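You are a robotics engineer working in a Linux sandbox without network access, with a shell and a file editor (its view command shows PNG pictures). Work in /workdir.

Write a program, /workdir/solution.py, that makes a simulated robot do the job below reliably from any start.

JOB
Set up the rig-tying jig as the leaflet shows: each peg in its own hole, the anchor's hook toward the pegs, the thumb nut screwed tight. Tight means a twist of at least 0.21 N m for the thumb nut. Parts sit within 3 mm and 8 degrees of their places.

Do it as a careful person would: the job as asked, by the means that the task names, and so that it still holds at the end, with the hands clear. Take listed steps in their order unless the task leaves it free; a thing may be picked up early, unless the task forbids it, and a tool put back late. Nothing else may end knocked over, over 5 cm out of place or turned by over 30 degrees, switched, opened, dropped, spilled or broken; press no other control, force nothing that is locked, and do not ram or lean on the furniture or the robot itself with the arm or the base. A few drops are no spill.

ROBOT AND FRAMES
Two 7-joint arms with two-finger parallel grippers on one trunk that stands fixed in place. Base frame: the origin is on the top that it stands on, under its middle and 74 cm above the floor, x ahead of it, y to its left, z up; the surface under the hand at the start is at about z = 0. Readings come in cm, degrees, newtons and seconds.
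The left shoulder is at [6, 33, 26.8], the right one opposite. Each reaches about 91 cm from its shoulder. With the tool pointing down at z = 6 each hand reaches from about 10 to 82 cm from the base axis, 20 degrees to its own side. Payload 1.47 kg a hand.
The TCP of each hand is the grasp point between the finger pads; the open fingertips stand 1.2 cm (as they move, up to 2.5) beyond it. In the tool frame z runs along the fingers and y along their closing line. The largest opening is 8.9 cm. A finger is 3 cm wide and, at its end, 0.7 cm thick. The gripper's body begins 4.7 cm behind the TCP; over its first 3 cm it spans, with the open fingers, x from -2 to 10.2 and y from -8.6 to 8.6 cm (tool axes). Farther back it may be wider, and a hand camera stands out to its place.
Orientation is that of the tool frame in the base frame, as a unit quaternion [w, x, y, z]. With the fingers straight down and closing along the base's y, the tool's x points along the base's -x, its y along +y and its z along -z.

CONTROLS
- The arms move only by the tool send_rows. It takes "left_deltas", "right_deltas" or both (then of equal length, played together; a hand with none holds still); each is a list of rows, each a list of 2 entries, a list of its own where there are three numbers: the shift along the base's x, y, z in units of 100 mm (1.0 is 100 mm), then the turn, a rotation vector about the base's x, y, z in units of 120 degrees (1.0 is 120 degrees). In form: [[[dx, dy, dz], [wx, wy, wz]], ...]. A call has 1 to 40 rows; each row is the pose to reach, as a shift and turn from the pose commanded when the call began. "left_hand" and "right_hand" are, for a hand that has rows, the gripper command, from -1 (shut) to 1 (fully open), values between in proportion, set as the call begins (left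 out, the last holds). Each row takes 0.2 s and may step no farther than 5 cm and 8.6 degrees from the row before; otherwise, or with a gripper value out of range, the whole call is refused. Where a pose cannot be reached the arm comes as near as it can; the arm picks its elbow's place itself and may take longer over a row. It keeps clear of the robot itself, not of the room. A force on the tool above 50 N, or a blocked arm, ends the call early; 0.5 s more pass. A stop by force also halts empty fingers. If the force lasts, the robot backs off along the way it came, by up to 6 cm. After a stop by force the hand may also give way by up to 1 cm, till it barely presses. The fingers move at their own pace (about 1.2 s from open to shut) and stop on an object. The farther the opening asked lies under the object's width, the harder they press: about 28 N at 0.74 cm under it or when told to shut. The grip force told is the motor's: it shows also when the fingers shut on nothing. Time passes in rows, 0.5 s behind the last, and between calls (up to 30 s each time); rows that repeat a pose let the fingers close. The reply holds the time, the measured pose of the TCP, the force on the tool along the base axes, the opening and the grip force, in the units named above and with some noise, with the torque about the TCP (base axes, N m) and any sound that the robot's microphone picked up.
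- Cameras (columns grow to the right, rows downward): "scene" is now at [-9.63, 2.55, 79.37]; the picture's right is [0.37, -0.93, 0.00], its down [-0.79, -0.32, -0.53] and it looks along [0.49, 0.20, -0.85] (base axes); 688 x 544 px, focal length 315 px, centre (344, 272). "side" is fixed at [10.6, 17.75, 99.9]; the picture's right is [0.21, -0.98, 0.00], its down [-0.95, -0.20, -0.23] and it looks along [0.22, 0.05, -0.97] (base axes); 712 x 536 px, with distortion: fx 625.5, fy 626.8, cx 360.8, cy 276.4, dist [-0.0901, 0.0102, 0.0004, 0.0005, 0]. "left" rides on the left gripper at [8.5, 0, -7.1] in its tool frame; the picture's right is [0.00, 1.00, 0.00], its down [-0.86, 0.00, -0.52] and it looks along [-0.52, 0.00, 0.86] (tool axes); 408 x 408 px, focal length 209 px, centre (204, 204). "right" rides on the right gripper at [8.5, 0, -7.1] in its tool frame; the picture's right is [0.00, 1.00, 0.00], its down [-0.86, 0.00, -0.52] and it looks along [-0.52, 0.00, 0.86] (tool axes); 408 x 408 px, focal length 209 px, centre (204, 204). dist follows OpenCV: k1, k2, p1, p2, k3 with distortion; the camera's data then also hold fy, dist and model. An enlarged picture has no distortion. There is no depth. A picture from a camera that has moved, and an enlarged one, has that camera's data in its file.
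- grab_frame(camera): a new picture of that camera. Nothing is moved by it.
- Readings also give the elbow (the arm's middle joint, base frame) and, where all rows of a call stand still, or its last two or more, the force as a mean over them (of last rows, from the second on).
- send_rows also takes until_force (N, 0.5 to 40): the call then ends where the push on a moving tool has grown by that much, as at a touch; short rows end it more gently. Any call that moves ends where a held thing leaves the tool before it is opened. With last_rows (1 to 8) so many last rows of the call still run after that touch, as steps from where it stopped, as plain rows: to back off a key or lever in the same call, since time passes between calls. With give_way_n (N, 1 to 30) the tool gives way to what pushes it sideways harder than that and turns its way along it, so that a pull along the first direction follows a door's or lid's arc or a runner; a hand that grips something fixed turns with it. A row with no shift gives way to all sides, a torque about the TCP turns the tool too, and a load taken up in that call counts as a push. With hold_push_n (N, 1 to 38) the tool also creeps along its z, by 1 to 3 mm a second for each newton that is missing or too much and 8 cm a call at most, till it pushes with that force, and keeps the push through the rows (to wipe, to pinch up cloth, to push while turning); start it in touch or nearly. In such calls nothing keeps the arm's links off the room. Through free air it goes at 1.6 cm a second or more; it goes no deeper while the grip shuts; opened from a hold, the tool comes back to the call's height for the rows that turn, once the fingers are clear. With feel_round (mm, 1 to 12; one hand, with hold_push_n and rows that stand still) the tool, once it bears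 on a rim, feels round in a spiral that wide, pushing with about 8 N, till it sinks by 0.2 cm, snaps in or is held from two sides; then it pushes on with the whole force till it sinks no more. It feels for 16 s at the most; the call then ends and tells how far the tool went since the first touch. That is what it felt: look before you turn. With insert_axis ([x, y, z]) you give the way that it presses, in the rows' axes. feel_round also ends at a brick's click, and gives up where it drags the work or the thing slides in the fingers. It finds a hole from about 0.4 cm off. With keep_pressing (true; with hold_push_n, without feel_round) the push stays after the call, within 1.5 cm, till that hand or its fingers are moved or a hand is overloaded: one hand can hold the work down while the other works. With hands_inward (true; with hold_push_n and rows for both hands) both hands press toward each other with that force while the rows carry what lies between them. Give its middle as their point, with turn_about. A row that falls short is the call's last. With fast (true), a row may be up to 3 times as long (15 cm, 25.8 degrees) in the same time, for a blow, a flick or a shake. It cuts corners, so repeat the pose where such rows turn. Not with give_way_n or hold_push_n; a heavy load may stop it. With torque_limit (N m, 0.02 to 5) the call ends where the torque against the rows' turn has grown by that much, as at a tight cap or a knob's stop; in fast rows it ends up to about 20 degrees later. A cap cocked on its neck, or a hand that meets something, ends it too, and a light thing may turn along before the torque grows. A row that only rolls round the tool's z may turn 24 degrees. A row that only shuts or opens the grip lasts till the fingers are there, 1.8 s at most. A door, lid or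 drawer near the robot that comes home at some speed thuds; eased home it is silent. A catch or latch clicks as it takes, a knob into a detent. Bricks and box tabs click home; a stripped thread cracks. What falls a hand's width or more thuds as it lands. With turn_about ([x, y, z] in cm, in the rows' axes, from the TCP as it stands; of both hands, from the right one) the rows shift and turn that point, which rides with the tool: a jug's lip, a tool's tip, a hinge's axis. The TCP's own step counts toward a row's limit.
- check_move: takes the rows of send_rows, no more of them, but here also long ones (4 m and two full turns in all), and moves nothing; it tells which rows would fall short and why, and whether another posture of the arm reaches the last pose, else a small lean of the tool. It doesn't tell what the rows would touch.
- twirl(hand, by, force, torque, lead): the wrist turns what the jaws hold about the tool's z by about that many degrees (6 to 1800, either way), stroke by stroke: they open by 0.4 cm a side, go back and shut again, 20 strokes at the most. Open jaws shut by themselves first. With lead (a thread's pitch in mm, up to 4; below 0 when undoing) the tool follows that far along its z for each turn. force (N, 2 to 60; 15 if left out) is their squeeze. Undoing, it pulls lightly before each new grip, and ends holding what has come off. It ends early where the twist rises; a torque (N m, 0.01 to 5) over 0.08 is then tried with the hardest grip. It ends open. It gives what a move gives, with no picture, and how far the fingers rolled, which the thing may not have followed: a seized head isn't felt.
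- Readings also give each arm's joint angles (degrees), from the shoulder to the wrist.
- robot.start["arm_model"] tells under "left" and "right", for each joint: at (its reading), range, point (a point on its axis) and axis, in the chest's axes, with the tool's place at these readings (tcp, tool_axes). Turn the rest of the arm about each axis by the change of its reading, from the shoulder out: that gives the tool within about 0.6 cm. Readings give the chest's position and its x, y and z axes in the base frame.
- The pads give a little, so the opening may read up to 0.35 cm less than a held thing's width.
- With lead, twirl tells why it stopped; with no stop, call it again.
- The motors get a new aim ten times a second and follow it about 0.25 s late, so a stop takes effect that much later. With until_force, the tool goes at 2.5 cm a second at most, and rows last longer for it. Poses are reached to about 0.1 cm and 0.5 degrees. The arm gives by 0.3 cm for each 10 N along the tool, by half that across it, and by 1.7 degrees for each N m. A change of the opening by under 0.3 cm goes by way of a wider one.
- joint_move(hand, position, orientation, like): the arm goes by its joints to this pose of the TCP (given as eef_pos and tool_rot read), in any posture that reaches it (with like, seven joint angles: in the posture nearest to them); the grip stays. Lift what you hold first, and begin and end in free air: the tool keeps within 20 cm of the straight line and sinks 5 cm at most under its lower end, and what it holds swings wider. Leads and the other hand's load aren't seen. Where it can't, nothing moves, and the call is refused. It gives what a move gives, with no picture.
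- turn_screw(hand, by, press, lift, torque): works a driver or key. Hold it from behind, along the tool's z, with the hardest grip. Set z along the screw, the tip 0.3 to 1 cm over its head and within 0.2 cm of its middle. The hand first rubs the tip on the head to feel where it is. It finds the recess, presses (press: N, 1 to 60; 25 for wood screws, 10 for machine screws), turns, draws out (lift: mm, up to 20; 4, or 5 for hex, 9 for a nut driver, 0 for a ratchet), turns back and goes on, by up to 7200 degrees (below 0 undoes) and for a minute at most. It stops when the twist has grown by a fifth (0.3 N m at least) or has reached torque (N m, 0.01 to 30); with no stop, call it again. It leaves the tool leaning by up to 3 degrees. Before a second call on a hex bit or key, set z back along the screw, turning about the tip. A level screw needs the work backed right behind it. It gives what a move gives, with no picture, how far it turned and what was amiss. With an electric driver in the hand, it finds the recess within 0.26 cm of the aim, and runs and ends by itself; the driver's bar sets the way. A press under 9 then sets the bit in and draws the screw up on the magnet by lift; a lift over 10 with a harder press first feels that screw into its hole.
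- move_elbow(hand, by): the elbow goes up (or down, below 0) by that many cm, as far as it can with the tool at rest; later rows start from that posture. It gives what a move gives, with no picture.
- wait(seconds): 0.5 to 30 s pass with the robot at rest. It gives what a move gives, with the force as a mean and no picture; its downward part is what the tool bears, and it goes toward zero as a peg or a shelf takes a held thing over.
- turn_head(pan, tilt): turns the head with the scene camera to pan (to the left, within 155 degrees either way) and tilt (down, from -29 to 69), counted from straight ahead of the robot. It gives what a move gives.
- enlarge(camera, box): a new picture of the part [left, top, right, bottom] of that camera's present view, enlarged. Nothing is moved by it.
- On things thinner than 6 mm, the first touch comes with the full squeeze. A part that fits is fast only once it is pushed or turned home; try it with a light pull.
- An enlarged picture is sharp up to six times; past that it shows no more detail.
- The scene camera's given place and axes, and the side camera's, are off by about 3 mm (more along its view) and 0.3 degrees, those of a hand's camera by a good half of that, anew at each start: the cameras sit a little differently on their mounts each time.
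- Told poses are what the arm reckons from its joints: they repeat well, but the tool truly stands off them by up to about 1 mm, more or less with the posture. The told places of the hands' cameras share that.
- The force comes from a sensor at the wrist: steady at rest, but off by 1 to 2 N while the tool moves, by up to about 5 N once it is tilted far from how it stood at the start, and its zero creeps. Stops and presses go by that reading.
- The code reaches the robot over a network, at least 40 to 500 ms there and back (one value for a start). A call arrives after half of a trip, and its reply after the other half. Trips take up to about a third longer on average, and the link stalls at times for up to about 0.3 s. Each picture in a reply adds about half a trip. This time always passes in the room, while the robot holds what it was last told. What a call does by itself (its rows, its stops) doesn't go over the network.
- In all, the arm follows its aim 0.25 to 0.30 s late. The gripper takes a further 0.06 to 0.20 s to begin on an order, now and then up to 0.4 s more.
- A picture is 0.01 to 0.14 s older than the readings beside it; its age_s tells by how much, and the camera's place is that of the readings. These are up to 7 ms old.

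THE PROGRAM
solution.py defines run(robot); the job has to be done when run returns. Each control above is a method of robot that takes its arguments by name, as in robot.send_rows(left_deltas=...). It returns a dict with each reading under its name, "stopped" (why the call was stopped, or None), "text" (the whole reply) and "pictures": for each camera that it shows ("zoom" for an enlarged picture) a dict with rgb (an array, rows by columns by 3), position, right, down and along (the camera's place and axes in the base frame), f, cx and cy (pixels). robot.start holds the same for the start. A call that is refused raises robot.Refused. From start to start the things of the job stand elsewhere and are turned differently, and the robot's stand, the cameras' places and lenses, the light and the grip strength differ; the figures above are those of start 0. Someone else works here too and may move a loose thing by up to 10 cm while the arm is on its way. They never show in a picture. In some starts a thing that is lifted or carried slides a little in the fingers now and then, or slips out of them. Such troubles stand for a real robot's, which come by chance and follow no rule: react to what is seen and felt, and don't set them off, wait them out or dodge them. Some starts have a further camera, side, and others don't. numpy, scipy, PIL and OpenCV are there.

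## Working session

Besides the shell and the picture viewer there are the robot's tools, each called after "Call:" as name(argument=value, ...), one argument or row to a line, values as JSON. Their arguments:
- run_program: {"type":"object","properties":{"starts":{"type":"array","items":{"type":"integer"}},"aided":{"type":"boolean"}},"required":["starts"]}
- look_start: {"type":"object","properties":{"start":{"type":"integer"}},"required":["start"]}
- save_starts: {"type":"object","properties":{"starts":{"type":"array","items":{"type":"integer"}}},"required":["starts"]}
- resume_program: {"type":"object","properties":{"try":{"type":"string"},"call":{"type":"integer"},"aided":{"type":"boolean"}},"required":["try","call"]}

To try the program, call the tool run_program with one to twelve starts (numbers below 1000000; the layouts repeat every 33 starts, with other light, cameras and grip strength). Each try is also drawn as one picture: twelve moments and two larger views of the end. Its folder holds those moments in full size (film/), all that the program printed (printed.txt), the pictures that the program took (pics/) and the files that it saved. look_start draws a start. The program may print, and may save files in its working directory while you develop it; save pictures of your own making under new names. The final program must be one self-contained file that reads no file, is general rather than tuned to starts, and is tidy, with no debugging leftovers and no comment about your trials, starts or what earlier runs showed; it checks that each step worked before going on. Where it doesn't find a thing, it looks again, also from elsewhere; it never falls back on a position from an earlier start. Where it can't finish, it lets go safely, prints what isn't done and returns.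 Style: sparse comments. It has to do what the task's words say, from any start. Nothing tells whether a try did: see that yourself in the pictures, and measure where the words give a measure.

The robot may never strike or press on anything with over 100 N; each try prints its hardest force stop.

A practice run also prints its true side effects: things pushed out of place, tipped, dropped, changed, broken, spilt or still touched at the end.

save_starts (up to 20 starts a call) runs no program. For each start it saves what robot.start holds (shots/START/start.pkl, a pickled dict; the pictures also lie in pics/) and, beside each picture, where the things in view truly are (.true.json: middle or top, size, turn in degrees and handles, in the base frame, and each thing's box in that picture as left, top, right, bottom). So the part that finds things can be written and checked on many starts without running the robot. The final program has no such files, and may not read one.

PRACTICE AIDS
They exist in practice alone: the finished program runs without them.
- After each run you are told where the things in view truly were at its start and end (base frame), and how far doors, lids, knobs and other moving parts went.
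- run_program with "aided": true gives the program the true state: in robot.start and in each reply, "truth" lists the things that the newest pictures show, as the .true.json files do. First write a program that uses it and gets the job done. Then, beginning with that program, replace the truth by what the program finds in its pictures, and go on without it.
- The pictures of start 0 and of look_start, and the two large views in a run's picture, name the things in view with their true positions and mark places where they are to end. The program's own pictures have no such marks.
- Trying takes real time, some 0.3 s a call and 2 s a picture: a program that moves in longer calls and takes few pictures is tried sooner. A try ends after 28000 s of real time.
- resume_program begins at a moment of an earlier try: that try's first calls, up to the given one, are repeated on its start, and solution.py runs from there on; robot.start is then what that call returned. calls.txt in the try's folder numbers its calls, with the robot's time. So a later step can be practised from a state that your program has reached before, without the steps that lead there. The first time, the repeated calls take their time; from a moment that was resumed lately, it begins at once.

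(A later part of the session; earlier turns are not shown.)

```bash
cd /workdir && cat src/d_rig.py src/f_plan.py
```

```text
# ---------------------------------------------------------------- moving

PARKED = np.array([70.0, -15, -160, 105, 0, 60, 0])
EASY = np.array([40.0, 0, 0, 100, 0, 75, 0])
TRAVEL_HEIGHT, ROOMY = 9.2, 3.8
NO_LOAD = np.zeros((0, 4))


class Rig:
    """The robot with its newest readings; one hand works while the other is parked."""

    def __init__(self, robot, bench):
        self.robot, self.bench, self.now = robot, bench, robot.start
        self.arms = {hand: Arm(robot.start, hand) for hand in HANDS}
        self.parked = {hand: np.vstack(arm.body(PARKED)) for hand, arm in self.arms.items()}
        self.posts = [rod(5.8, -5, 14)] + [moved([POST], shift(*arm.shoulder[:2]))[0] for arm in self.arms.values()]
        self.load = {hand: NO_LOAD for hand in HANDS}
        self.refused = {hand: [] for hand in HANDS}
        self.chance = np.random.default_rng(0)

    def call(self, name, **arguments):
        try:
            reply = getattr(self.robot, name)(**arguments)
        except self.robot.Refused as refusal:
            raise Impasse(f"{name} was refused ({refusal})") from None
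        if "left_eef_pos" in reply:
            self.now = reply
        if "left the tool" in (reply.get("stopped") or ""):
            raise Trouble("a part slipped out of the fingers")
        return reply

    def pose(self, hand):
        pose = shift(*self.now[f"{hand}_eef_pos"])
        pose[:3, :3] = Rotation.from_quat(np.roll(self.now[f"{hand}_tool_rot"], -1)).as_matrix()
        return pose

    def joints(self, hand):
        return np.array(self.now[f"{hand}_joint angles"], float)

    def opening(self, hand):
        return self.now[f"{hand}_grip_width"]

    def squeezing(self, hand):
        return self.now[f"{hand}_finger_force"] > 2.5

    def rows(self, hand, pose, step):
        here = self.pose(hand)
        way, spin = pose[:3, 3] - here[:3, 3], turn_between(here, pose)
        count = int(min(max(np.linalg.norm(way) / step, np.linalg.norm(spin) / 5) + 1, 38))
        return [[(way * share / 10).tolist(), (spin * share / 120).tolist()] for share in np.arange(1, count + 1) / count]

    def can_slide(self, hand, pose, *further):
        rows = self.rows(hand, pose, 2.0) + [self.rows(hand, later, 2.0)[-1] for later in further]
        return "short" not in self.call("check_move", **{f"{hand}_deltas": rows})["text"]

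    def slide(self, hand, pose, step=2.0, **options):
        """Moves the tool in a straight line; tells whether it got there."""
        rows = self.rows(hand, pose, step)
        reply = self.call("send_rows", **{f"{hand}_deltas": rows + rows[-1:]}, **options)
        return not reply["stopped"] and np.linalg.norm(self.pose(hand)[:3, 3] - pose[:3, 3]) < 0.3

    def settle(self, hand, pose, times):
        for _ in range(times):
            if (apart(self.pose(hand), pose) > [0.05, 0.5]).any():
                self.slide(hand, pose, step=0.2)

    def stay(self, hand, rows=2, **options):
        return self.call("send_rows", **{f"{hand}_deltas": [[[0, 0, 0], [0, 0, 0]]] * rows}, **options)

    def set_opening(self, hand, width):
        self.stay(hand, 1, **{f"{hand}_hand": float(np.clip(2 * width / FULL_OPENING - 1, -1, 1))})

    def hover(self, hand, pose, load=None):
        """The pose above this one from which the hand may travel."""
        group = carry_balls(pose, np.vstack([HAND_BALLS, self.load[hand] if load is None else load]))
        return shift(z=max(TRAVEL_HEIGHT - (group[:, 2] - group[:, 3]).min(), 0)) @ pose

    def rise(self, hand):
        for ahead in (0.0, 1.0, 3.0):
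            here = self.pose(hand)
            above = self.hover(hand, here)
            if above[2, 3] < here[2, 3] + 0.5 or self.slide(hand, shift(x=ahead) @ above):
                return
        raise Trouble(f"the {hand} hand could not be lifted")

    def robot_gap(self, hand, body, other):
        moving = np.concatenate(body[2:], -2)
        return np.min([self.arms[hand].own_gap(body), ball_gap(moving, other), ball_gap(moving, MAST) + 2.5], 0)

    def postures(self, hand, pose, near, least=0.3):
        """The usable joint angles for a pose, and their costs."""
        arm = self.arms[hand]
        found = arm.postures(pose)
        for refused in self.refused[hand]:
            found = found[np.abs(found - refused).max(1) > 20]
        if len(found) == 0:
            return found, np.zeros(0)
        body = arm.body(found)
        gap = self.robot_gap(hand, body, self.parked[other_hand(hand)])
        clear = solid_gap(np.concatenate(body[2:7], -2), self.bench.room())
        cost = (np.abs(found - near) @ [3, 3, 3, 3, 2, 2, 1.5] + np.abs(found - EASY) @ [0, 0, 4, 0, 2, 0, 0]) / 1000
        cost += np.maximum(25 - arm.slack(found), 0) ** 2 / 150 + np.maximum(25 - found[:, 3], 0) / 10
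        cost += 0.6 * np.maximum(5 - gap, 0) + 2.5 * np.maximum(2.5 - gap, 0) + 0.5 * np.maximum(3 - clear, 0)
        usable = (gap > least) & (clear > -1)
        return found[usable], cost[usable]

    def roomy_posture(self, hand, pose, near):
        found, cost = self.postures(hand, pose, near, least=ROOMY)
        return SimpleNamespace(joints=found[cost.argmin()], cost=cost.min()) if len(found) else None

    def gaps(self, hand, joints):
        """Gaps to the robot, to the things on the table and to what stands behind them, at each of these postures."""
        arm, other = self.arms[hand], other_hand(hand)
        body = arm.body(joints)
        moving = np.concatenate(body[2:] + [carry_balls(arm.pose(joints), self.load[hand])], -2)
        low, *behind = self.bench.room()
        return np.stack([self.robot_gap(hand, body, np.vstack(self.arms[other].body(self.joints(other)))),
                         solid_gap(moving, [low]), solid_gap(moving, behind, 6.0)], -1)

    def route(self, hand, goal, direct):
        """Postures that lead to the goal by straight moves of the joints."""
        start, arm = self.joints(hand), self.arms[hand]
        needed = np.minimum(self.gaps(hand, np.array([start, goal])).min(0) - 0.4, [3.0, 0.8, 4.0])

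        def free(a, b):
            return (self.gaps(hand, np.linspace(a, b, int(np.abs(a - b).max() / 6) + 3)) >= needed).all()

        if direct and free(start, goal):
            return [goal]
        for spread in (8, 15, 25, 40, 60):
            stops = start + self.chance.uniform(0.1, 0.9, (150, 1)) * (goal - start)
            stops += self.chance.normal(0, spread, (150, 7))
            stops = stops[(arm.slack(stops) > 8) & (self.gaps(hand, stops) > [3.5, 2.5, 5.0]).all(1)]
            stops = stops[np.argsort(np.linalg.norm(stops - start, axis=1) + np.linalg.norm(stops - goal, axis=1))][:25]
            firsts, lasts = [], []
            for stop in stops:
                first, last = free(start, stop), free(stop, goal)
                if first and last:
                    return [stop, goal]
                firsts, lasts = firsts + [stop] * int(first), lasts + [stop] * int(last)
            for first, last in itertools.product(firsts[:5], lasts[:5]):
                if free(first, last):
                    return [first, last, goal]
        raise Impasse(f"no way was found for the {hand} arm")

    def swing(self, hand, joints, pose=None, halvings=5):
        """One straight move of the joints; in halves where the tool's path bends much or the whole is refused."""
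        start = self.joints(hand)
        path = self.arms[hand].pose(np.linspace(start, joints, 9))
        points, pose = path[:, :3, 3], path[-1] if pose is None else pose
        bend = np.linalg.norm(points - np.linspace(points[0], points[-1], 9), axis=1).max()
        if not halvings or (bend < 14 and points[:, 2].min() > points[[0, -1], 2].min() - 3.5):
            try:
                reply = self.call("joint_move", hand=hand, position=pose[:3, 3].tolist(), like=joints.tolist(),
                                  orientation=np.roll(Rotation.from_matrix(pose[:3, :3]).as_quat(), 1).tolist())
                if np.linalg.norm(self.pose(hand)[:3, 3] - pose[:3, 3]) > 2:
                    raise Trouble(f"the {hand} arm was held up ({reply['stopped']})")
                return
            except Impasse:
                if not halvings or np.abs(joints - start).max() < 10 or self.gaps(hand, joints)[0] < ROOMY:
                    raise
        self.swing(hand, (start + joints) / 2, None, halvings - 1)
        self.swing(hand, joints, pose, halvings - 1)

    def travel(self, hand, joints, pose=None):
        """Tells whether the arm got there; a posture to which no way is found is avoided from then on."""
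        self.rise(hand)
        if self.opening(hand) > 3.7 and not self.squeezing(hand):
            self.set_opening(hand, 3.0)
        for attempt in range(3):
            try:
                *stops, goal = self.route(hand, joints, direct=attempt == 0)
                for stop in stops:
                    self.swing(hand, stop)
                self.swing(hand, goal, pose)
                return True
            except Impasse:
                if self.gaps(hand, self.joints(hand))[0] < 3.5 and self.pose(hand)[0, 3] < 35:
                    self.slide(hand, shift(3, 0, 1) @ self.pose(hand))
        self.refused[hand].append(joints)
        return False

    def body(self):
        return np.vstack([MAST] + [group for hand, arm in self.arms.items() for group in arm.body(self.joints(hand))])

    def is_parked(self, hand):
        return np.abs(self.joints(hand) - PARKED).max() < 20

    def park(self, hand):
        if not (self.is_parked(hand) or self.travel(hand, PARKED) or self.travel(hand, PARKED)):
            raise Trouble(f"the {hand} arm could not be parked")

    def park_both(self):
        for hand in sorted(HANDS, key=lambda hand: self.pose(hand)[2, 3], reverse=True):
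            self.park(hand)

    def go(self, hand, pose, joints):
        self.park(other_hand(hand))
        return self.travel(hand, joints, pose)


def other_hand(hand):
    return HANDS[1 - HANDS.index(hand)]


# ---------------------------------------------------------------- planning grips

STEEPEST = 66.0
SHUT = SimpleNamespace(width=0.0, opening=0.0)


def tilt_of(poses):
    return angle_between(poses[..., :3, 2], -Z)


def load_of(kind, grip):
    return np.append(carry(grip, kind.middle), kind.radius)[None]


def lowest_of(tools, width):
    """Height of the lowest point of the hand."""
    group = hand_points(width)
    return (tools[:, 2, :3] @ group[:, :3].T - group[:, 3]).min(1) + tools[:, 2, 3]


@cache
def grips(kind):
    """Ways to hold a part: its pose in the tool frame, the width held, the opening to come with and a cost."""
    found = []
    depths = [depth for depth in (1.5, 1.2, 0.8, 0.5, 0.35, 0.15) if depth <= kind.depth and (depth > 0.3 or kind.flat)]
    for (point, axis, width, cost), sense in itertools.product(kind.pinches, (1, -1)):
        if sense < 0 and len(kind.twins) > 1 and not axis[2]:
            continue
        facing = -X if axis[2] else -Z
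        for pitch in range(0, 360, 360 if kind.round and axis[2] else 180 if kind.flat else 15):
            pinch = turn(Y, pitch) @ inverse(frame(point, facing, np.cross(sense * axis, facing)))
            for aside, depth, play in itertools.product((0, 0.35, -0.35, 0.7, -0.7, 1, -1), depths, (1.6, 0.7)):
                inset = min(depth, 1.6 - abs(aside))
                weak = 1.5 * (1 - inset / kind.depth) + 0.5 * (1 / inset - 1 / kind.depth) + 0.4 * abs(aside) + 2.5 * (play < 1)
                found.append(SimpleNamespace(pose=shift(aside, 0, finger_tip(width) - depth) @ pinch, aside=aside,
                                             width=width, opening=width + play, cost=cost + weak))
    return found


class Planner:
    """Chooses the hand, the grip and the way a part is set down."""

    def __init__(self, rig, bench):
        self.rig, self.bench = rig, bench
        self.shunned = []

    def hand_costs(self, part, tools, grip, placing, slack=0.0):
        """Cost of having the hand at these poses round the part; infinite where it would touch something."""
        tilt = tilt_of(tools)
        usable = (tilt < STEEPEST + 30 * slack) & (np.abs(tools[:, 2, 1]) < 0.5)
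        cost = np.where(usable, tilt / 25 + 4 * np.abs(tools[:, 2, 1]), np.inf)
        if usable.any():
            shut, raised = hand_points(grip.width), shift(z=part.kind.flat * (0.7 if placing else 0.15))
            group = carry_balls(raised @ tools[usable], np.vstack([shut[:31], shut[38:69], hand_points(grip.opening)]))
            under = solid_gap(group, self.bench.supports(0.12), 0.5)
            beside = solid_gap(group, self.bench.things(part) + self.rig.posts, 1.5)
            tight = 1.5 * (1.5 - beside) ** 2 + 2 * np.maximum(0.25 - under, 0)
            cost[usable] += np.where((under > 0.06 - slack) & (beside > 0.22 - slack), tight, np.inf)
        return cost

    def is_clear(self, part, tool, grip, placing):
        return self.hand_costs(part, tool[None], grip, placing, slack=0.07)[0] < np.inf

    def reach(self, hand, tool, load, near):
        """The posture above a tool pose from which the hand can go straight down to it."""
        if any(used == hand and (apart(pose, tool) < [2, 20]).all() for used, pose in self.shunned):
            return None
        above = self.rig.hover(hand, tool, load)
        low, low_cost = self.rig.postures(hand, tool, near)
        high, high_cost = self.rig.postures(hand, above, near) if len(low) else (low, low_cost)
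        step = np.abs(high[:, None] - low).max(-1)
        cost = ((high_cost[:, None] + low_cost) / 2 + np.where(step < 40, step / 100, np.inf)).min(1, initial=np.inf)
        if cost.min(initial=np.inf) == np.inf:
            return None
        return SimpleNamespace(tool=tool, above=above, joints=high[cost.argmin()], cost=cost.min())

    def placing(self, hand, part, grip, goal, near):
        """The best of a goal's poses for a part that is held so."""
        tools = goal.poses @ inverse(grip.pose)
        cost, best = np.full(len(tools), np.inf), None
        free = lowest_of(tools, grip.width) > goal.floor
        cost[free] = self.hand_costs(part, tools[free], grip, placing=True) + goal.costs[free]
        for tried, i in enumerate(np.argsort(cost)[:60]):
            if cost[i] >= (best.cost if best else np.inf) or (best and tried > 20):
                break
            way = self.reach(hand, tools[i], load_of(part.kind, grip.pose), near)
            if way and (not best or way.cost + cost[i] < best.cost):
                best = SimpleNamespace(**{**vars(way), "cost": way.cost + cost[i], "target": goal.poses[i]})
        return best

    def picking(self, part, goal):
        """The best way to take a part so that it can be brought to the goal; the cheapest options are worked out first."""
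        kind, rig, queue, options = part.kind, self.rig, [], []
        poses = (frame(part.pose[:3, 3], part.pose[:3, 2], [0.01, 0, 1]) if kind.round else part.pose) @ kind.twins
        order = np.argsort(goal.costs)
        samples = order[np.unique(goal.poses[order, 2].round(2), axis=0, return_index=True)[1]]
        for grip in grips(kind):
            tools, ends = poses @ inverse(grip.pose), goal.poses[samples] @ inverse(grip.pose)
            tools = tools[(np.abs(tools[:, 2, 1]) < 0.5) & (tilt_of(tools) < STEEPEST)]
            free = (tilt_of(ends) < goal.steepest) & (np.abs(ends[:, 2, 1]) < 0.5) & (lowest_of(ends, grip.width) > goal.floor)
            if free.any() and len(tools) and not (grip.aside and goal.steepest < 10):
                least = (tilt_of(ends) / 25 + goal.costs[samples])[free].min()
                heapq.heappush(queue, (grip.cost + least + tilt_of(tools).min() / 25, len(options), "", 0))
                options.append((grip, tools, least, {}))
        best, failures = None, Counter()
        while queue and (not best or queue[0][0] < best.cost):
            price, number, hand, twin = heapq.heappop(queue)
            grip, tools, least, places = options[number]
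            if not hand:
                prices = self.hand_costs(part, tools, grip, placing=False) + grip.cost + least
                for hand, twin in itertools.product(HANDS, np.flatnonzero(prices < np.inf)):
                    heapq.heappush(queue, (prices[twin] + rig.is_parked(hand), number, hand, twin))
                continue
            attitude = hand, *np.round(5 * tools[twin][:3, 1:3].ravel())
            if failures[attitude] >= 6 or places.get(hand, True) is None:
                continue
            near = EASY if rig.is_parked(hand) else rig.joints(hand)
            way = self.reach(hand, tools[twin], load_of(kind, grip.pose), near)
            if not way or (best and price + way.cost > best.cost):
                failures[attitude] += 3 if way else 1
                continue
            if hand not in places:
                places[hand] = self.placing(hand, part, grip, goal, way.joints)
            if places[hand]:
                failures[attitude] += 3
                cost = price - least + way.cost + places[hand].cost
                if not best or cost < best.cost:
                    best = SimpleNamespace(**{**vars(way), "cost": cost}, hand=hand, grip=grip, goal=goal, place=places[hand])
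        return best

    def free_spots(self, part):
        """Open places on the mat that both hands reach."""
        grid = np.array(list(itertools.product(np.arange(-30.0, 31, 1.5), np.arange(-7.0, 18, 1.5), [MAT_TOP + 0.9])))
        spots = carry(self.bench.jig, grid)
        solids = self.bench.supports()[2:] + self.bench.things(part)
        room = np.min([distance(solid, spots) for solid in solids], 0)
        spans = np.array([np.linalg.norm(spots - arm.shoulder, axis=1) for arm in self.rig.arms.values()])
        merit = np.minimum(room, 7) - 0.3 * np.maximum(spans.max(0) - 66, 0) - 0.5 * np.maximum(38 - spans.min(0), 0)
        merit -= 0.01 * spans.max(0)
        chosen = []
        while len(chosen) < 3 and (room > part.kind.radius + 0.5).any():
            chosen.append(spots[np.where(room > part.kind.radius + 0.5, merit, -np.inf).argmax()])
            room[np.linalg.norm(spots - chosen[-1], axis=1) < 8] = 0
        return chosen

    def stopover(self, part):
        """The poses in which a part may be set down to be taken anew; those nearer to upright cost less."""
        kind, targets, costs = part.kind, [], []
        is_peg, spots = kind in PEGS.values(), self.free_spots(part)
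        if not spots:
            raise Trouble("there is no free place on the mat")
        for rest in [rest for rest in kind.rests if rest is not ON_HOOK]:
            turns = turn(Z, np.arange(0, 360, 20)) @ rest
            if rest is UPRIGHT or rest is OVER:
                cost = np.full(len(turns), 30.0 if rest is OVER else 4.0 * (is_peg and part.pose[2, 2] < 0.8))
            else:
                turns = np.vstack([turns, turns @ turn(Z, 180)]) if len(kind.twins) > 1 else turns
                cost = 2 * np.maximum(turns[:, :3, 2] @ self.bench.jig[:3, 1], 0) + (0 if is_peg else 10 if rest is ON_BACK else 13)
            for spot, above in itertools.product(spots, (0, 0.25, 0.5)):
                poses = turns.copy()
                poses[:, :3, 3] = spot - poses[:, :3, :3] @ kind.middle
                poses[:, 2, 3] += MAT_TOP + above - kind.lowest(poses)
                targets.append(poses)
                costs.append(cost + 7 * above ** 2)
        return SimpleNamespace(poses=np.vstack(targets), costs=np.concatenate(costs), steepest=STEEPEST, seat=None,
                               floor=MAT_TOP + 0.06 - 0.6 * kind.flat)

    def seating(self, seat):
        """Washers and the nut are put in with the hand straight down; so is a square tenon that would not go in."""
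        kind = seat.kind
        steepest = 5 if kind is NUT or kind.flat else 20 if seat.misses and not kind.round else STEEPEST
        return SimpleNamespace(poses=self.bench.jig @ seat.pose @ kind.twins, costs=np.zeros(len(kind.twins)),
                               steepest=steepest, seat=seat, floor=PLATE_TOP + 0.06 - 0.6 * kind.flat)

    def ways_out(self, part):
        """Shifts that would bring a part more into the open, the best first."""
        bench, ways = self.bench, []
        rim, middle = carry(part.pose, part.kind.edge), where(part)
        walls = [solid for solid in bench.supports() if solid.pose[2, 3] + solid.half[2] > rim[:, 2].min() + 0.3]
        walls += bench.things(part)
        for angle, length in itertools.product(range(0, 360, 15), (2.5, 5, 8, 11)):
            way = length * (bench.jig @ turn(Z, angle))[:3, 0]
            path = rim + np.linspace(0, way, 7)[:, None]
            gaps = np.min([distance(solid, path).min(1) for solid in walls], 0)
            room = np.min([distance(solid, path).min(1) / 2 - 1 for solid in self.rig.posts] + [np.minimum(gaps, 3)], 0)
            level = (bench.height(middle + np.linspace(0, 1.3 * way, 7)) == bench.height(middle)).all()
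            if level and gaps.min() > min(gaps[0], 0.2) - 0.3 and room[-1] > room[0] + 0.5:
                ways.append((0.12 * length - room[-1], *way))
        return [np.array(way[1:]) for way in sorted(ways)]

    def pushing(self, part):
        """A way to push a part into the open with the shut fingertips."""
        rim, rig = carry(part.pose, part.kind.edge), self.rig
        leans = [np.eye(4)] + [turn(axis, tilt) for axis in turn(Z, np.arange(0, 360, 45))[:, :3, 0] for tilt in (22, 45)]
        for way, above in itertools.product(self.ways_out(part), (0.08,) if part.kind.flat else (0.25, 0.65)):
            ahead, aside = unit(way), np.cross(Z, unit(way))
            tools = np.array([turn(Z, heading(way)) @ lean @ turn(Z, yaw) @ DOWN for lean in leans for yaw in range(0, 360, 90)])
            tools[:, 2, 3] = rim[:, 2].min() + above - lowest_of(tools, 0.0)
            group = carry_balls(tools, hand_points(0.0))
            front = np.where(group[..., 2] - group[..., 3] < rim[:, 2].max() + 0.2, group[..., :3] @ ahead + group[..., 3], -99)
            tools[:, :3, 3] += np.outer((rim @ ahead).min() - 0.4 - front.max(1), ahead)
            tools[:, :3, 3] += np.outer((where(part) - carry(tools, finger_tip(0.0) * Z)) @ aside, aside)
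            cost = np.abs(tools[:, :3, 0] @ ahead)
            for share in np.linspace(0, 1, 5):
                free = cost < np.inf
                cost[free] += self.hand_costs(part, shift(*share * way) @ tools[free], SHUT, placing=False) / 5
            plans = []
            for i, hand in itertools.product(np.argsort(cost)[:min(8, np.sum(cost < np.inf))], HANDS):
                plan = self.reach(hand, tools[i], NO_LOAD, EASY)
                if plan and len(rig.postures(hand, shift(*way) @ tools[i], plan.joints)[0]):
                    plans.append(SimpleNamespace(**{**vars(plan), "cost": plan.cost + cost[i]}, hand=hand, way=way))
            if plans:
                return min(plans, key=lambda plan: plan.cost)
        return None
```

```bash
cd /workdir && cat src/e_see.py
```

```text
# ---------------------------------------------------------------- pictures

FAINT = 0.025


def ramp(values, low, high):
    return np.clip((values - low) / (high - low), 0, 1)


def blur(image, sigma):
    return cv2.GaussianBlur(image, (0, 0), sigma)


def sample(image, pixels):
    pixels = pixels.astype(np.float32)
    return cv2.remap(image, pixels[..., 0], pixels[..., 1], cv2.INTER_LINEAR, borderMode=cv2.BORDER_REPLICATE)


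def paint_map(rgb, paint):
    """How much each pixel looks like this paint, from 0 to 1."""
    hue, rich, bright = cv2.split(cv2.cvtColor(rgb.astype(np.float32) / 255, cv2.COLOR_RGB2HSV))
    if paint == "black":
        return ramp(bright, 0.42, 0.3) * ramp(rich * bright, 0.1, 0.06)
    if paint in ("steel", "white"):
        return ramp(bright, 0.22, 0.32) * ramp(rich, 0.26, 0.17)
    middle, spread, least = {"red": (0, 14, 0.45), "yellow": (51, 11, 0.55), "blue": (222, 22, 0.4),
                             "brass": (47, 16, 0.56), "green": (152, 25, 0.35)}[paint]
    return ramp(np.abs(wrap(hue - middle)), spread + 6, spread - 2) * ramp(rich, least - 0.05, least + 0.08) * ramp(bright, 0.08, 0.16)


class View:
    """A picture with its camera's pose (x to the right, y down, z ahead)."""

    def __init__(self, rgb, pose, focal, centre, valid=None):
        self.rgb, self.pose, self.focal, self.centre = rgb, pose, focal, np.array(centre, float)
        self.valid = np.ones(rgb.shape[:2], np.uint8) if valid is None else valid
        self.size = np.array(rgb.shape[1::-1])

    @classmethod
    def of(cls, picture, mount=np.eye(4)):
        pose = frame(picture["position"], picture["along"], picture["right"]) @ mount
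        return cls(picture["rgb"], pose, picture["f"], (picture["cx"] - 0.5, picture["cy"] - 0.5))

    def remounted(self, mount):
        view = copy.copy(self)
        view.pose = self.pose @ mount
        return view

    @property
    def eye(self):
        return self.pose[:3, 3]

    @property
    def lens(self):
        return np.array([[self.focal, 0, self.centre[0]], [0, self.focal, self.centre[1]], [0, 0, 1]])

    @cached_property
    def slopes(self):
        """The colours' slopes along the rows and the columns, as shares of the brightness around."""
        image = blur(self.rgb.astype(np.float32), 0.7)
        light = blur(image.max(-1), 5)[..., None] + 25
        return [cv2.Sobel(image, -1, *order) / (8 * light) for order in ((1, 0), (0, 1))]

    def pixels(self, points):
        local = (points - self.eye) @ self.pose[:3, :3]
        return self.centre + self.focal * local[..., :2] / np.maximum(local[..., 2:], 0.01)

    def scale(self, points):
        """Pixels to a cm at these points."""
        return self.focal / np.maximum((points - self.eye) @ self.pose[:3, 2], 0.01)

    def shows(self, pixels):
        at = np.clip(np.round(pixels), 0, self.size - 1).astype(int)
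        return (np.abs(at - pixels) < 1).all(-1) & (self.valid[at[..., 1], at[..., 0]] > 0)

    def rays(self, pixels):
        flat = (pixels - self.centre) / self.focal
        return flat @ self.pose[:3, :2].T + self.pose[:3, 2]

    def on_level(self, pixels, z):
        rays = self.rays(pixels)
        return self.eye + rays * ((z - self.eye[2]) / np.minimum(rays[..., 2], -1e-3))[..., None]

    def around(self, point, reach, scale):
        """The view straight at a point, at so many pixels to a cm."""
        half = int(reach * scale)
        pose = frame(self.eye, point - self.eye, self.pose[:3, 0])
        near = View(np.zeros((2 * half + 1,) * 2), pose, scale * np.linalg.norm(point - self.eye), (half, half))
        warp = near.lens @ pose[:3, :3].T @ self.pose[:3, :3] @ inverse(self.lens)
        shrink = self.scale(point) / scale
        low, high = (np.clip(self.pixels(point) + side * (2 * half * shrink + 9), 0, self.size).astype(int) for side in (-1, 1))
        if (high - low).min() < 2:
            raise Trouble("that place is out of the picture")
        part = np.s_[low[1]:high[1], low[0]:high[0]]
        warp = warp @ [[1, 0, low[0]], [0, 1, low[1]], [0, 0, 1]]
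        rgb = blur(self.rgb[part], 0.4 * shrink) if shrink > 1.3 else self.rgb[part]
        near.rgb = cv2.warpPerspective(rgb, warp, tuple(near.size), borderMode=cv2.BORDER_REPLICATE)
        near.valid = cv2.warpPerspective(self.valid[part], warp, tuple(near.size), flags=cv2.INTER_NEAREST)
        return near

    def standing_out(self, paint, scale):
        """Where a paint shows more than it does in the surroundings."""
        shown = paint_map(self.rgb, paint) * self.valid
        small = cv2.resize(shown, None, fx=2 / scale, fy=2 / scale, interpolation=cv2.INTER_AREA)
        return shown - cv2.resize(blur(small, 6), tuple(self.size)) * (paint != "green")

    def edges_near(self, pixels, normals, reach):
        """For each pixel, how far along its normal the likeliest edge lies, and how clear that is."""
        steps = np.arange(-np.ceil(reach) - 0.5, np.ceil(reach) + 1, 0.5)
        along_x, along_y = (sample(slope, pixels[:, None] + steps[:, None] * normals[:, None]) for slope in self.slopes)
        nx, ny = normals.T[..., None, None]
        across = np.linalg.norm(along_x * nx + along_y * ny, axis=-1)
        strength = np.maximum(across - np.linalg.norm(along_x * ny - along_y * nx, axis=-1), 0)[:, 1:-1]
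        before, at, after = across[:, :-2], across[:, 1:-1], across[:, 2:]
        clear = (at >= before) * (at > after) * strength ** 2 / (strength ** 2 + FAINT ** 2 / 3)
        offsets = steps[1:-1] + 0.25 * np.clip((after - before) / np.maximum(2 * at - before - after, 1e-9), -1, 1)
        best = np.arange(len(pixels)), (clear * (1 + np.minimum(3 * strength, 0.6)) * np.exp(-(offsets / reach) ** 2)).argmax(1)
        return offsets[best], clear[best]


# ---------------------------------------------------------------- fitting shapes to pictures

def solve(residuals, size):
    """One Gauss-Newton step."""
    now = residuals(np.zeros(size))
    slopes = np.column_stack([(residuals(1e-5 * step) - now) / 1e-5 for step in np.eye(size)])
    return -np.linalg.lstsq(slopes, now, rcond=None)[0]


def match(view, shape, pose, reach, cover=()):
    """Pairs a shape's visible edge points with the picture's edges within reach (cm)."""
    points, pixels, normals, length = shape.outline(pose, view, cover)
    shown = length > 0.02
    if shown.sum() < 8:
        raise Trouble("too little is in view")
    points, pixels, normals, length = points[shown], pixels[shown], normals[shown], length[shown]
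    scale = view.scale(carry(pose, points))
    reach = max(reach * np.median(scale), 1.2)
    offsets, clear = view.edges_near(pixels, normals, reach)
    trust = clear / (1 + (2 * offsets / reach) ** 2) ** 2
    weight = np.sqrt(trust * length / max(length.sum() / 14, 1)) / (0.025 * scale + 0.3)
    on_edge = clear * np.exp(-(offsets / (0.05 * scale + 0.6)) ** 2)
    return SimpleNamespace(points=points, normals=normals, found=pixels + offsets[:, None] * normals, weight=weight,
                           share=on_edge @ length / length.sum(), length=length.sum())


def misses(view, pose, pairs):
    return np.sum((view.pixels(carry(pose, pairs.points)) - pairs.found) * pairs.normals, -1) * pairs.weight


def fit(view, shape, pose, belief, cover=(), reaches=(0.3, 0.22, 0.15, 0.1, 0.08)):
    """Draws a shape onto the picture's edges; belief(pose) gives further residuals."""
    for reach in reaches:
        pairs, about = match(view, shape, pose, reach, cover), pose[:3, 3]

        def residuals(step):
            trial = nudge(pose, step, about)
            return np.append(misses(view, trial, pairs), belief(trial))

        pose = nudge(pose, solve(residuals, 6), about)
    return pose


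def staying(pose, point, axes, spread):
    """The belief that a pose is near this one: spread holds cm along the axes, then degrees about them."""
    def belief(trial):
        return np.append((carry(trial, point) - carry(pose, point)) @ axes, turn_between(pose, trial) @ axes) / spread
    return belief


def slide_over(view, kind, poses, point, reach, cover=()):
    """Slides the part, in each of the poses, over the picture; gives the best score and the pixel of its middle for each."""
    scale = 8
    slack = int(reach * scale)
    spread = np.linalg.norm(np.cross(carry(poses, kind.middle) - point, unit(point - view.eye)), axis=-1).max()
    near = view.around(point, kind.radius * 1.15 + spread + reach + 0.3, scale)
    gx, gy = near.slopes
    power = np.sum(gx * gx + gy * gy, -1) + FAINT ** 2
    maps = [np.sum(gx * gx - gy * gy, -1) / power * near.valid, np.sum(2 * gx * gy, -1) / power * near.valid]
    _, pixels, normals, length = kind.outline(poses, near, cover)
    terms = [(pixels, length * (normals[..., 0] ** 2 - normals[..., 1] ** 2)), (pixels, length * 2 * normals.prod(-1))]
    for paint in kind.faces:
        maps.append(near.standing_out(paint, scale) - 0.4)
        terms.append(kind.patches(paint, poses, near, cover))
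    side, width = 2 * slack + 1, near.size[0] - 2 * slack
    scores = -0.3 * length.sum(-1, keepdims=True)
    for image, (pixels, weights) in zip(maps, terms):
        which, spot = np.nonzero(weights)
        at = np.clip(np.round(pixels[which, spot]).astype(int) - slack, 0, width - 1)
        cells, cell = np.unique(at @ [1, width], return_inverse=True)
        stencils = csr_matrix((weights[which, spot].astype(np.float32), (which, cell)), (len(poses), len(cells)))
        windows = sliding_window_view(image.astype(np.float32), (side, side))[np.divmod(cells, width)]
        scores = scores + stencils @ windows.reshape(len(cells), side ** 2)
    steps = np.column_stack(np.divmod(scores.argmax(1), side)[::-1]) - slack
    return scores.max(1), view.pixels(near.eye + near.rays(near.pixels(carry(poses, kind.middle)) + steps))


def judge(near, kind, pose, cover=()):
    """How well a part in this pose explains the picture: a score, and the shares of its edges and paint that show."""
    pairs = match(near, kind, pose, 0.1, cover)
    scale = near.scale(carry(pose, kind.middle))
    shown = total = 0.0
    for paint in kind.faces:
        pixels, area = kind.patches(paint, pose, near, cover)
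        shown, total = shown + sample(near.standing_out(paint, scale), pixels[None])[0] @ area, total + area.sum()
    return SimpleNamespace(kind=kind, pose=pose, score=(pairs.share - 0.3) * pairs.length + shown - 0.4 * total,
                           edges=pairs.share, paint=shown / max(total, 0.1), close=False)


def close_up(view, kind, point):
    return view.around(point, kind.radius + 2.5, min(view.scale(point), 30))


def likeness(kind, a, b):
    """The angle between poses, leaving out the turns that the part doesn't show."""
    if kind.round:
        angle = angle_between(a[..., :3, 2], b[:3, 2])
        return np.minimum(angle, 180 - angle) if kind.reversible else angle
    traces = [np.sum(a[..., :3, :3] * (b @ twin)[:3, :3], (-1, -2)) for twin in kind.twins]
    return np.degrees(np.arccos(np.clip((np.max(traces, 0) - 1) / 2, -1, 1)))


def best_few(kind, poses, scores, count, apart):
    chosen, scores = [], scores.copy()
    while len(chosen) < count and scores.max() > -np.inf:
        chosen.append(scores.argmax())
        scores[likeness(kind, poses, poses[chosen[-1]]) < apart] = -np.inf
    return chosen


def rested(view, kind, turns, pixels, level):
    """The part in these attitudes, lying on a level with its middle seen at these pixels."""
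    poses = turns.copy()
    poses[:, :3, 3] = -poses[:, :3, :3] @ kind.middle
    poses[:, :3, 3] += view.on_level(pixels, level - kind.lowest(poses))
    return poses


def identify(view, bench, kind, pixel, reach=1.5, cover=()):
    """The likeliest way for a part of this kind to lie near a pixel."""
    ground = view.on_level(pixel, kind.height / 2 + bench.height(view.on_level(pixel, 2.0)))
    ring = ground + np.vstack([turn(Z, np.arange(0, 360, 30))[:, :3, 0] * r for r in (0, 1.5, kind.radius + 0.7)])
    levels = np.unique(bench.height(ring))
    yaws = turn(Z, np.arange(0, 360, 10))
    turns = np.vstack([yaws[:1 if kind.round and abs(rest[2, 2]) > 0.9 else None] @ rest for rest in kind.rests])
    level = bench.height(ground)
    scores, pixels = slide_over(view, kind, rested(view, kind, turns, pixel, level), ground, reach, cover)
    few = best_few(kind, turns, scores, 4, 25)
    trials = [(turns[i], pixels[i], z, 0.4) for i in few for z in levels]
    leans = np.array([turn(axis, angle) for axis in yaws[::3, :3, 0] for angle in (12, 25)])
    leaning = np.vstack([leans @ turns[i] for i in few[:3]])
    poses = rested(view, kind, leaning, np.repeat(pixels[few[:3]], len(leans), 0), levels[0])
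    scores, pixels = slide_over(view, kind, poses, carry(poses[0], kind.middle), 0.6, cover)
    trials += [(leaning[i], pixels[i], z, 8.0) for i in best_few(kind, leaning, scores, 2, 25) for z in levels[:2]]
    near, supports, found = close_up(view, kind, carry(poses[0], kind.middle)), bench.supports(), []
    for attitude, pixel, level, freedom in trials:
        pose = rested(view, kind, attitude[None], pixel, level)[0]
        if bench.height(carry(pose, kind.middle)) > level + 0.1 and freedom < 1:
            continue
        still = staying(pose, kind.middle, np.eye(3), [2, 2, 9, freedom, freedom, 30])
        try:
            pose = fit(near, kind, pose, lambda trial: np.append(still(trial), (kind.lowest(trial) - level) / 0.03), cover)
            found.append(judge(near, kind, pose, cover))
        except Trouble:
            continue
        rim, middle = carry(pose, kind.edge), carry(pose, kind.middle)
        buried = -min(distance(solid, rim).min() for solid in supports)
        afloat = level - bench.height(middle + np.vstack([np.eye(3), -np.eye(3)]) * 0.25).max()
        doubt = max(buried - 0.2, 0) + (afloat > 0.1) * 0.3 + (freedom > 1) * (0.06 if len(levels) > 1 else 0.15)
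        found[-1].score -= doubt * abs(found[-1].score)
    if not found:
        raise Trouble("too little is in view")
    return max(found, key=lambda sighting: sighting.score)


def plausible(sighting):
    return sighting.edges > 0.5 and sighting.paint > 0.35 and sighting.score > 3


def in_hand(view, kind, tool, grip, cover, lifted):
    """How a part sits in the fingers: at its former height until it is lifted, then perhaps slid down or swung."""
    pose, middle = tool @ grip, carry(tool @ grip, kind.middle)
    near, pads = close_up(view, kind, middle), carry(tool, 1.8 * Z)
    depth = unit(middle - view.eye) if lifted else Z
    axes = frame(0 * Z, depth, np.cross(tool[:3, 1], depth))[:3, :3]
    sinking = -axes[2, 0]

    def likeliest(steps, angles, spread):
        belief, found = staying(pose, carry(inverse(pose), pads), axes, spread), []
        for step, angle in itertools.product(steps, angles):
            start = shift(*axes[:, 0] * step) @ turn(tool[:3, 1], angle, pads) @ pose
            found.append(judge(near, kind, fit(near, kind, start, belief, cover), cover))
        return max(found, key=lambda sighting: sighting.edges - 0.015 * np.linalg.norm(belief(sighting.pose)) ** 2)

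    if lifted:
        seen = likeliest(sinking * np.array([0, 0.4, 0.8, 1.2, -0.4]), [0], [0.5, 0.05, 0.05, 0.4, 0.5, 0.4])
    else:
        seen = likeliest([0, 0.3, -0.3], [0], [0.3, 0.2, 0.02, 1.5, 0.7, 1.5])
    if seen.edges < 0.5:
        swung = likeliest([0, 0.4, -0.4, 0.8 * sinking], range(-40, 41, 8), [0.5, 0.15, 0.2, 3, 20, 3])
        seen = swung if swung.score > 1.3 * max(seen.score, 3) else seen
    # One picture hardly shows depth: a shift across the view is put down to sliding downward.
    shown = (carry(seen.pose @ inverse(pose), pads) - pads) @ axes[:, 0]
    seen.pose = shift(*-depth * depth[2] * shown * sinking / (sinking ** 2 + 0.05)) @ seen.pose
    return seen


def glimpse_jig(view):
    """The jig's rough pose: a white plate on a green board, in the picture laid flat."""
    cell, low = 0.5, np.array([-10.0, -75])
    grid = np.stack(np.meshgrid(np.arange(180), np.arange(300)), -1) * cell + low
    pixels = view.pixels(np.dstack([grid, np.full(grid.shape[:2], PLATE_TOP)]))
    rgb = sample(view.rgb, pixels) * view.shows(pixels)[..., None]
    white, green = paint_map(rgb, "white"), paint_map(rgb, "green")
    patch = np.stack(np.meshgrid(*[np.arange(-84, 85) * cell] * 2, [0.0]), -1)[:, :, 0]
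    best = (-np.inf, None)
    for yaw in range(0, 360, 3):
        local = patch @ turn(Z, yaw)[:3, :3]
        plate, board, rack = (distance(solid, local + Z * solid.pose[2, 3]) < 0 for solid in (PLATE, BOARD, RACK))
        mat = board & ~plate & ~rack
        score = (cv2.filter2D(white - green, -1, plate / plate.sum(), borderType=cv2.BORDER_CONSTANT)
                 + cv2.filter2D(green, -1, mat / mat.sum(), borderType=cv2.BORDER_CONSTANT))
        if score.max() > best[0]:
            best = score.max(), shift(*grid.reshape(-1, 2)[score.argmax()]) @ turn(Z, yaw)
    if best[0] < 1.0:
        raise Trouble("the jig was not found")
    return best[1]


def fit_jig(view, jig, reach, yaws=(0,), cover=(), spread=(3, 3, 0.5, 0.4, 0.4, 5)):
    """The jig's pose as this view has it, and the share of its edges that were found."""
    poses = jig @ turn(Z, np.array(yaws, float))
    scores, pixels = slide_over(view, JIG, poses, carry(jig, JIG.middle), reach, cover)
    pose = shift(*(view.on_level(pixels[scores.argmax()], JIG.middle[2]) - carry(jig, JIG.middle))) @ poses[scores.argmax()]
    pose = fit(view, JIG, pose, staying(jig, JIG.middle, np.eye(3), spread), cover)
    return pose, match(view, JIG, pose, 0.1, cover).share


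def calibrate(views, covers, jig, camera_spread, jig_spread):
    """How a camera sits on its mount and where the jig is, from views of the jig."""
    mount, seen = np.eye(4), [fit_jig(view, jig, 1.5, np.arange(-2, 2.1, 0.5), cover) for view, cover in zip(views, covers)]
    if min(share for _, share in seen) < 0.4:
        raise Trouble("the jig does not show clearly")
    pairs = [match(view, JIG, pose, 0.12, cover) for view, cover, (pose, _) in zip(views, covers, seen)]
    beliefs = staying(mount, 0 * Z, np.eye(3), camera_spread), staying(jig, JIG.middle, np.eye(3), jig_spread)
    for _ in range(3):
        def residuals(step):
            trial_mount, trial_jig = nudge(mount, step[:6], 0 * Z), nudge(jig, step[6:], jig[:3, 3])
            return np.concatenate([misses(view.remounted(trial_mount), trial_jig, pair) for view, pair in zip(views, pairs)]
                                  + [beliefs[0](trial_mount), beliefs[1](trial_jig)])

        step = solve(residuals, 12)
        mount, jig = nudge(mount, step[:6], 0 * Z), nudge(jig, step[6:], jig[:3, 3])
        pairs = [match(view.remounted(mount), JIG, jig, 0.12, cover) for view, cover in zip(views, covers)]
    return mount, jig


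def read_plan(view):
    """Which colour of peg the leaflet's drawing from above shows in which hole; None if it isn't in view."""
    grey = blur(view.rgb.mean(-1).astype(np.float32), 1.0)
    corners = np.float32([[-1, 1], [1, 1], [1, -1], [-1, -1]] * PLATE.half[:2])
    ring = turn(Z, np.arange(0, 360, 30))[:, :2, 0]
    maps = {paint: paint_map(view.rgb, paint) for paint in (*PEGS, "green")}
    for limit in range(60, 250, 6):
        mask = cv2.morphologyEx((grey < limit).astype(np.uint8), cv2.MORPH_OPEN, np.ones((7, 7)))
        for contour in cv2.findContours(mask, cv2.RETR_LIST, cv2.CHAIN_APPROX_SIMPLE)[0]:
            quad = cv2.approxPolyDP(contour, 0.02 * cv2.arcLength(contour, True), True)[:, 0].astype(np.float32)
            if len(quad) != 4 or cv2.contourArea(quad) < 2500:
                continue
            quad = quad if cv2.contourArea(quad, oriented=True) > 0 else quad[::-1]
            for first in range(4):
                warp = cv2.getPerspectiveTransform(corners, np.roll(quad, first, 0))

                def mean(image, places, radius):
                    pixels = cv2.perspectiveTransform(np.array(places)[:, None] + radius * ring, warp)
                    return sample(image, pixels).mean(1)

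                plan = {hole: colour for colour in PEGS for hole, share in zip(HOLES, mean(maps[colour], HOLES, 0.25)) if share > 0.5}
                dark = mean(grey, HOLES, 0.15) < 0.8 * mean(grey, HOLES, 1.2)
                if plan and all(hole in plan or dot for hole, dot in zip(HOLES, dark)) and mean(maps["green"], [(SPINDLE_X, 0)], 1.9) > 0.3:
                    return plan
    return None


def seeds(view, bench, paint, scale=6):
    """Pixels where a paint stands out, the clearest first."""
    shrink = min(scale / np.median(view.scale(view.on_level(view.size * [[0.5, 0.5]], 2.0))), 1)
    cue = cv2.resize(view.standing_out(paint, scale / shrink), None, fx=shrink, fy=shrink, interpolation=cv2.INTER_AREA)
    cue = blur(cue, 0.45 * scale)
    peaks = (cue == cv2.dilate(cue, np.ones((2 * scale + 1,) * 2))) & (cue > {"brass": 0.07, "black": 0.45}.get(paint, 0.3))
    pixels = (np.argwhere(peaks)[np.argsort(-cue[peaks]), ::-1] + 0.5) / shrink - 0.5
    return pixels[bench.within(view.on_level(pixels, 2.0))]
```

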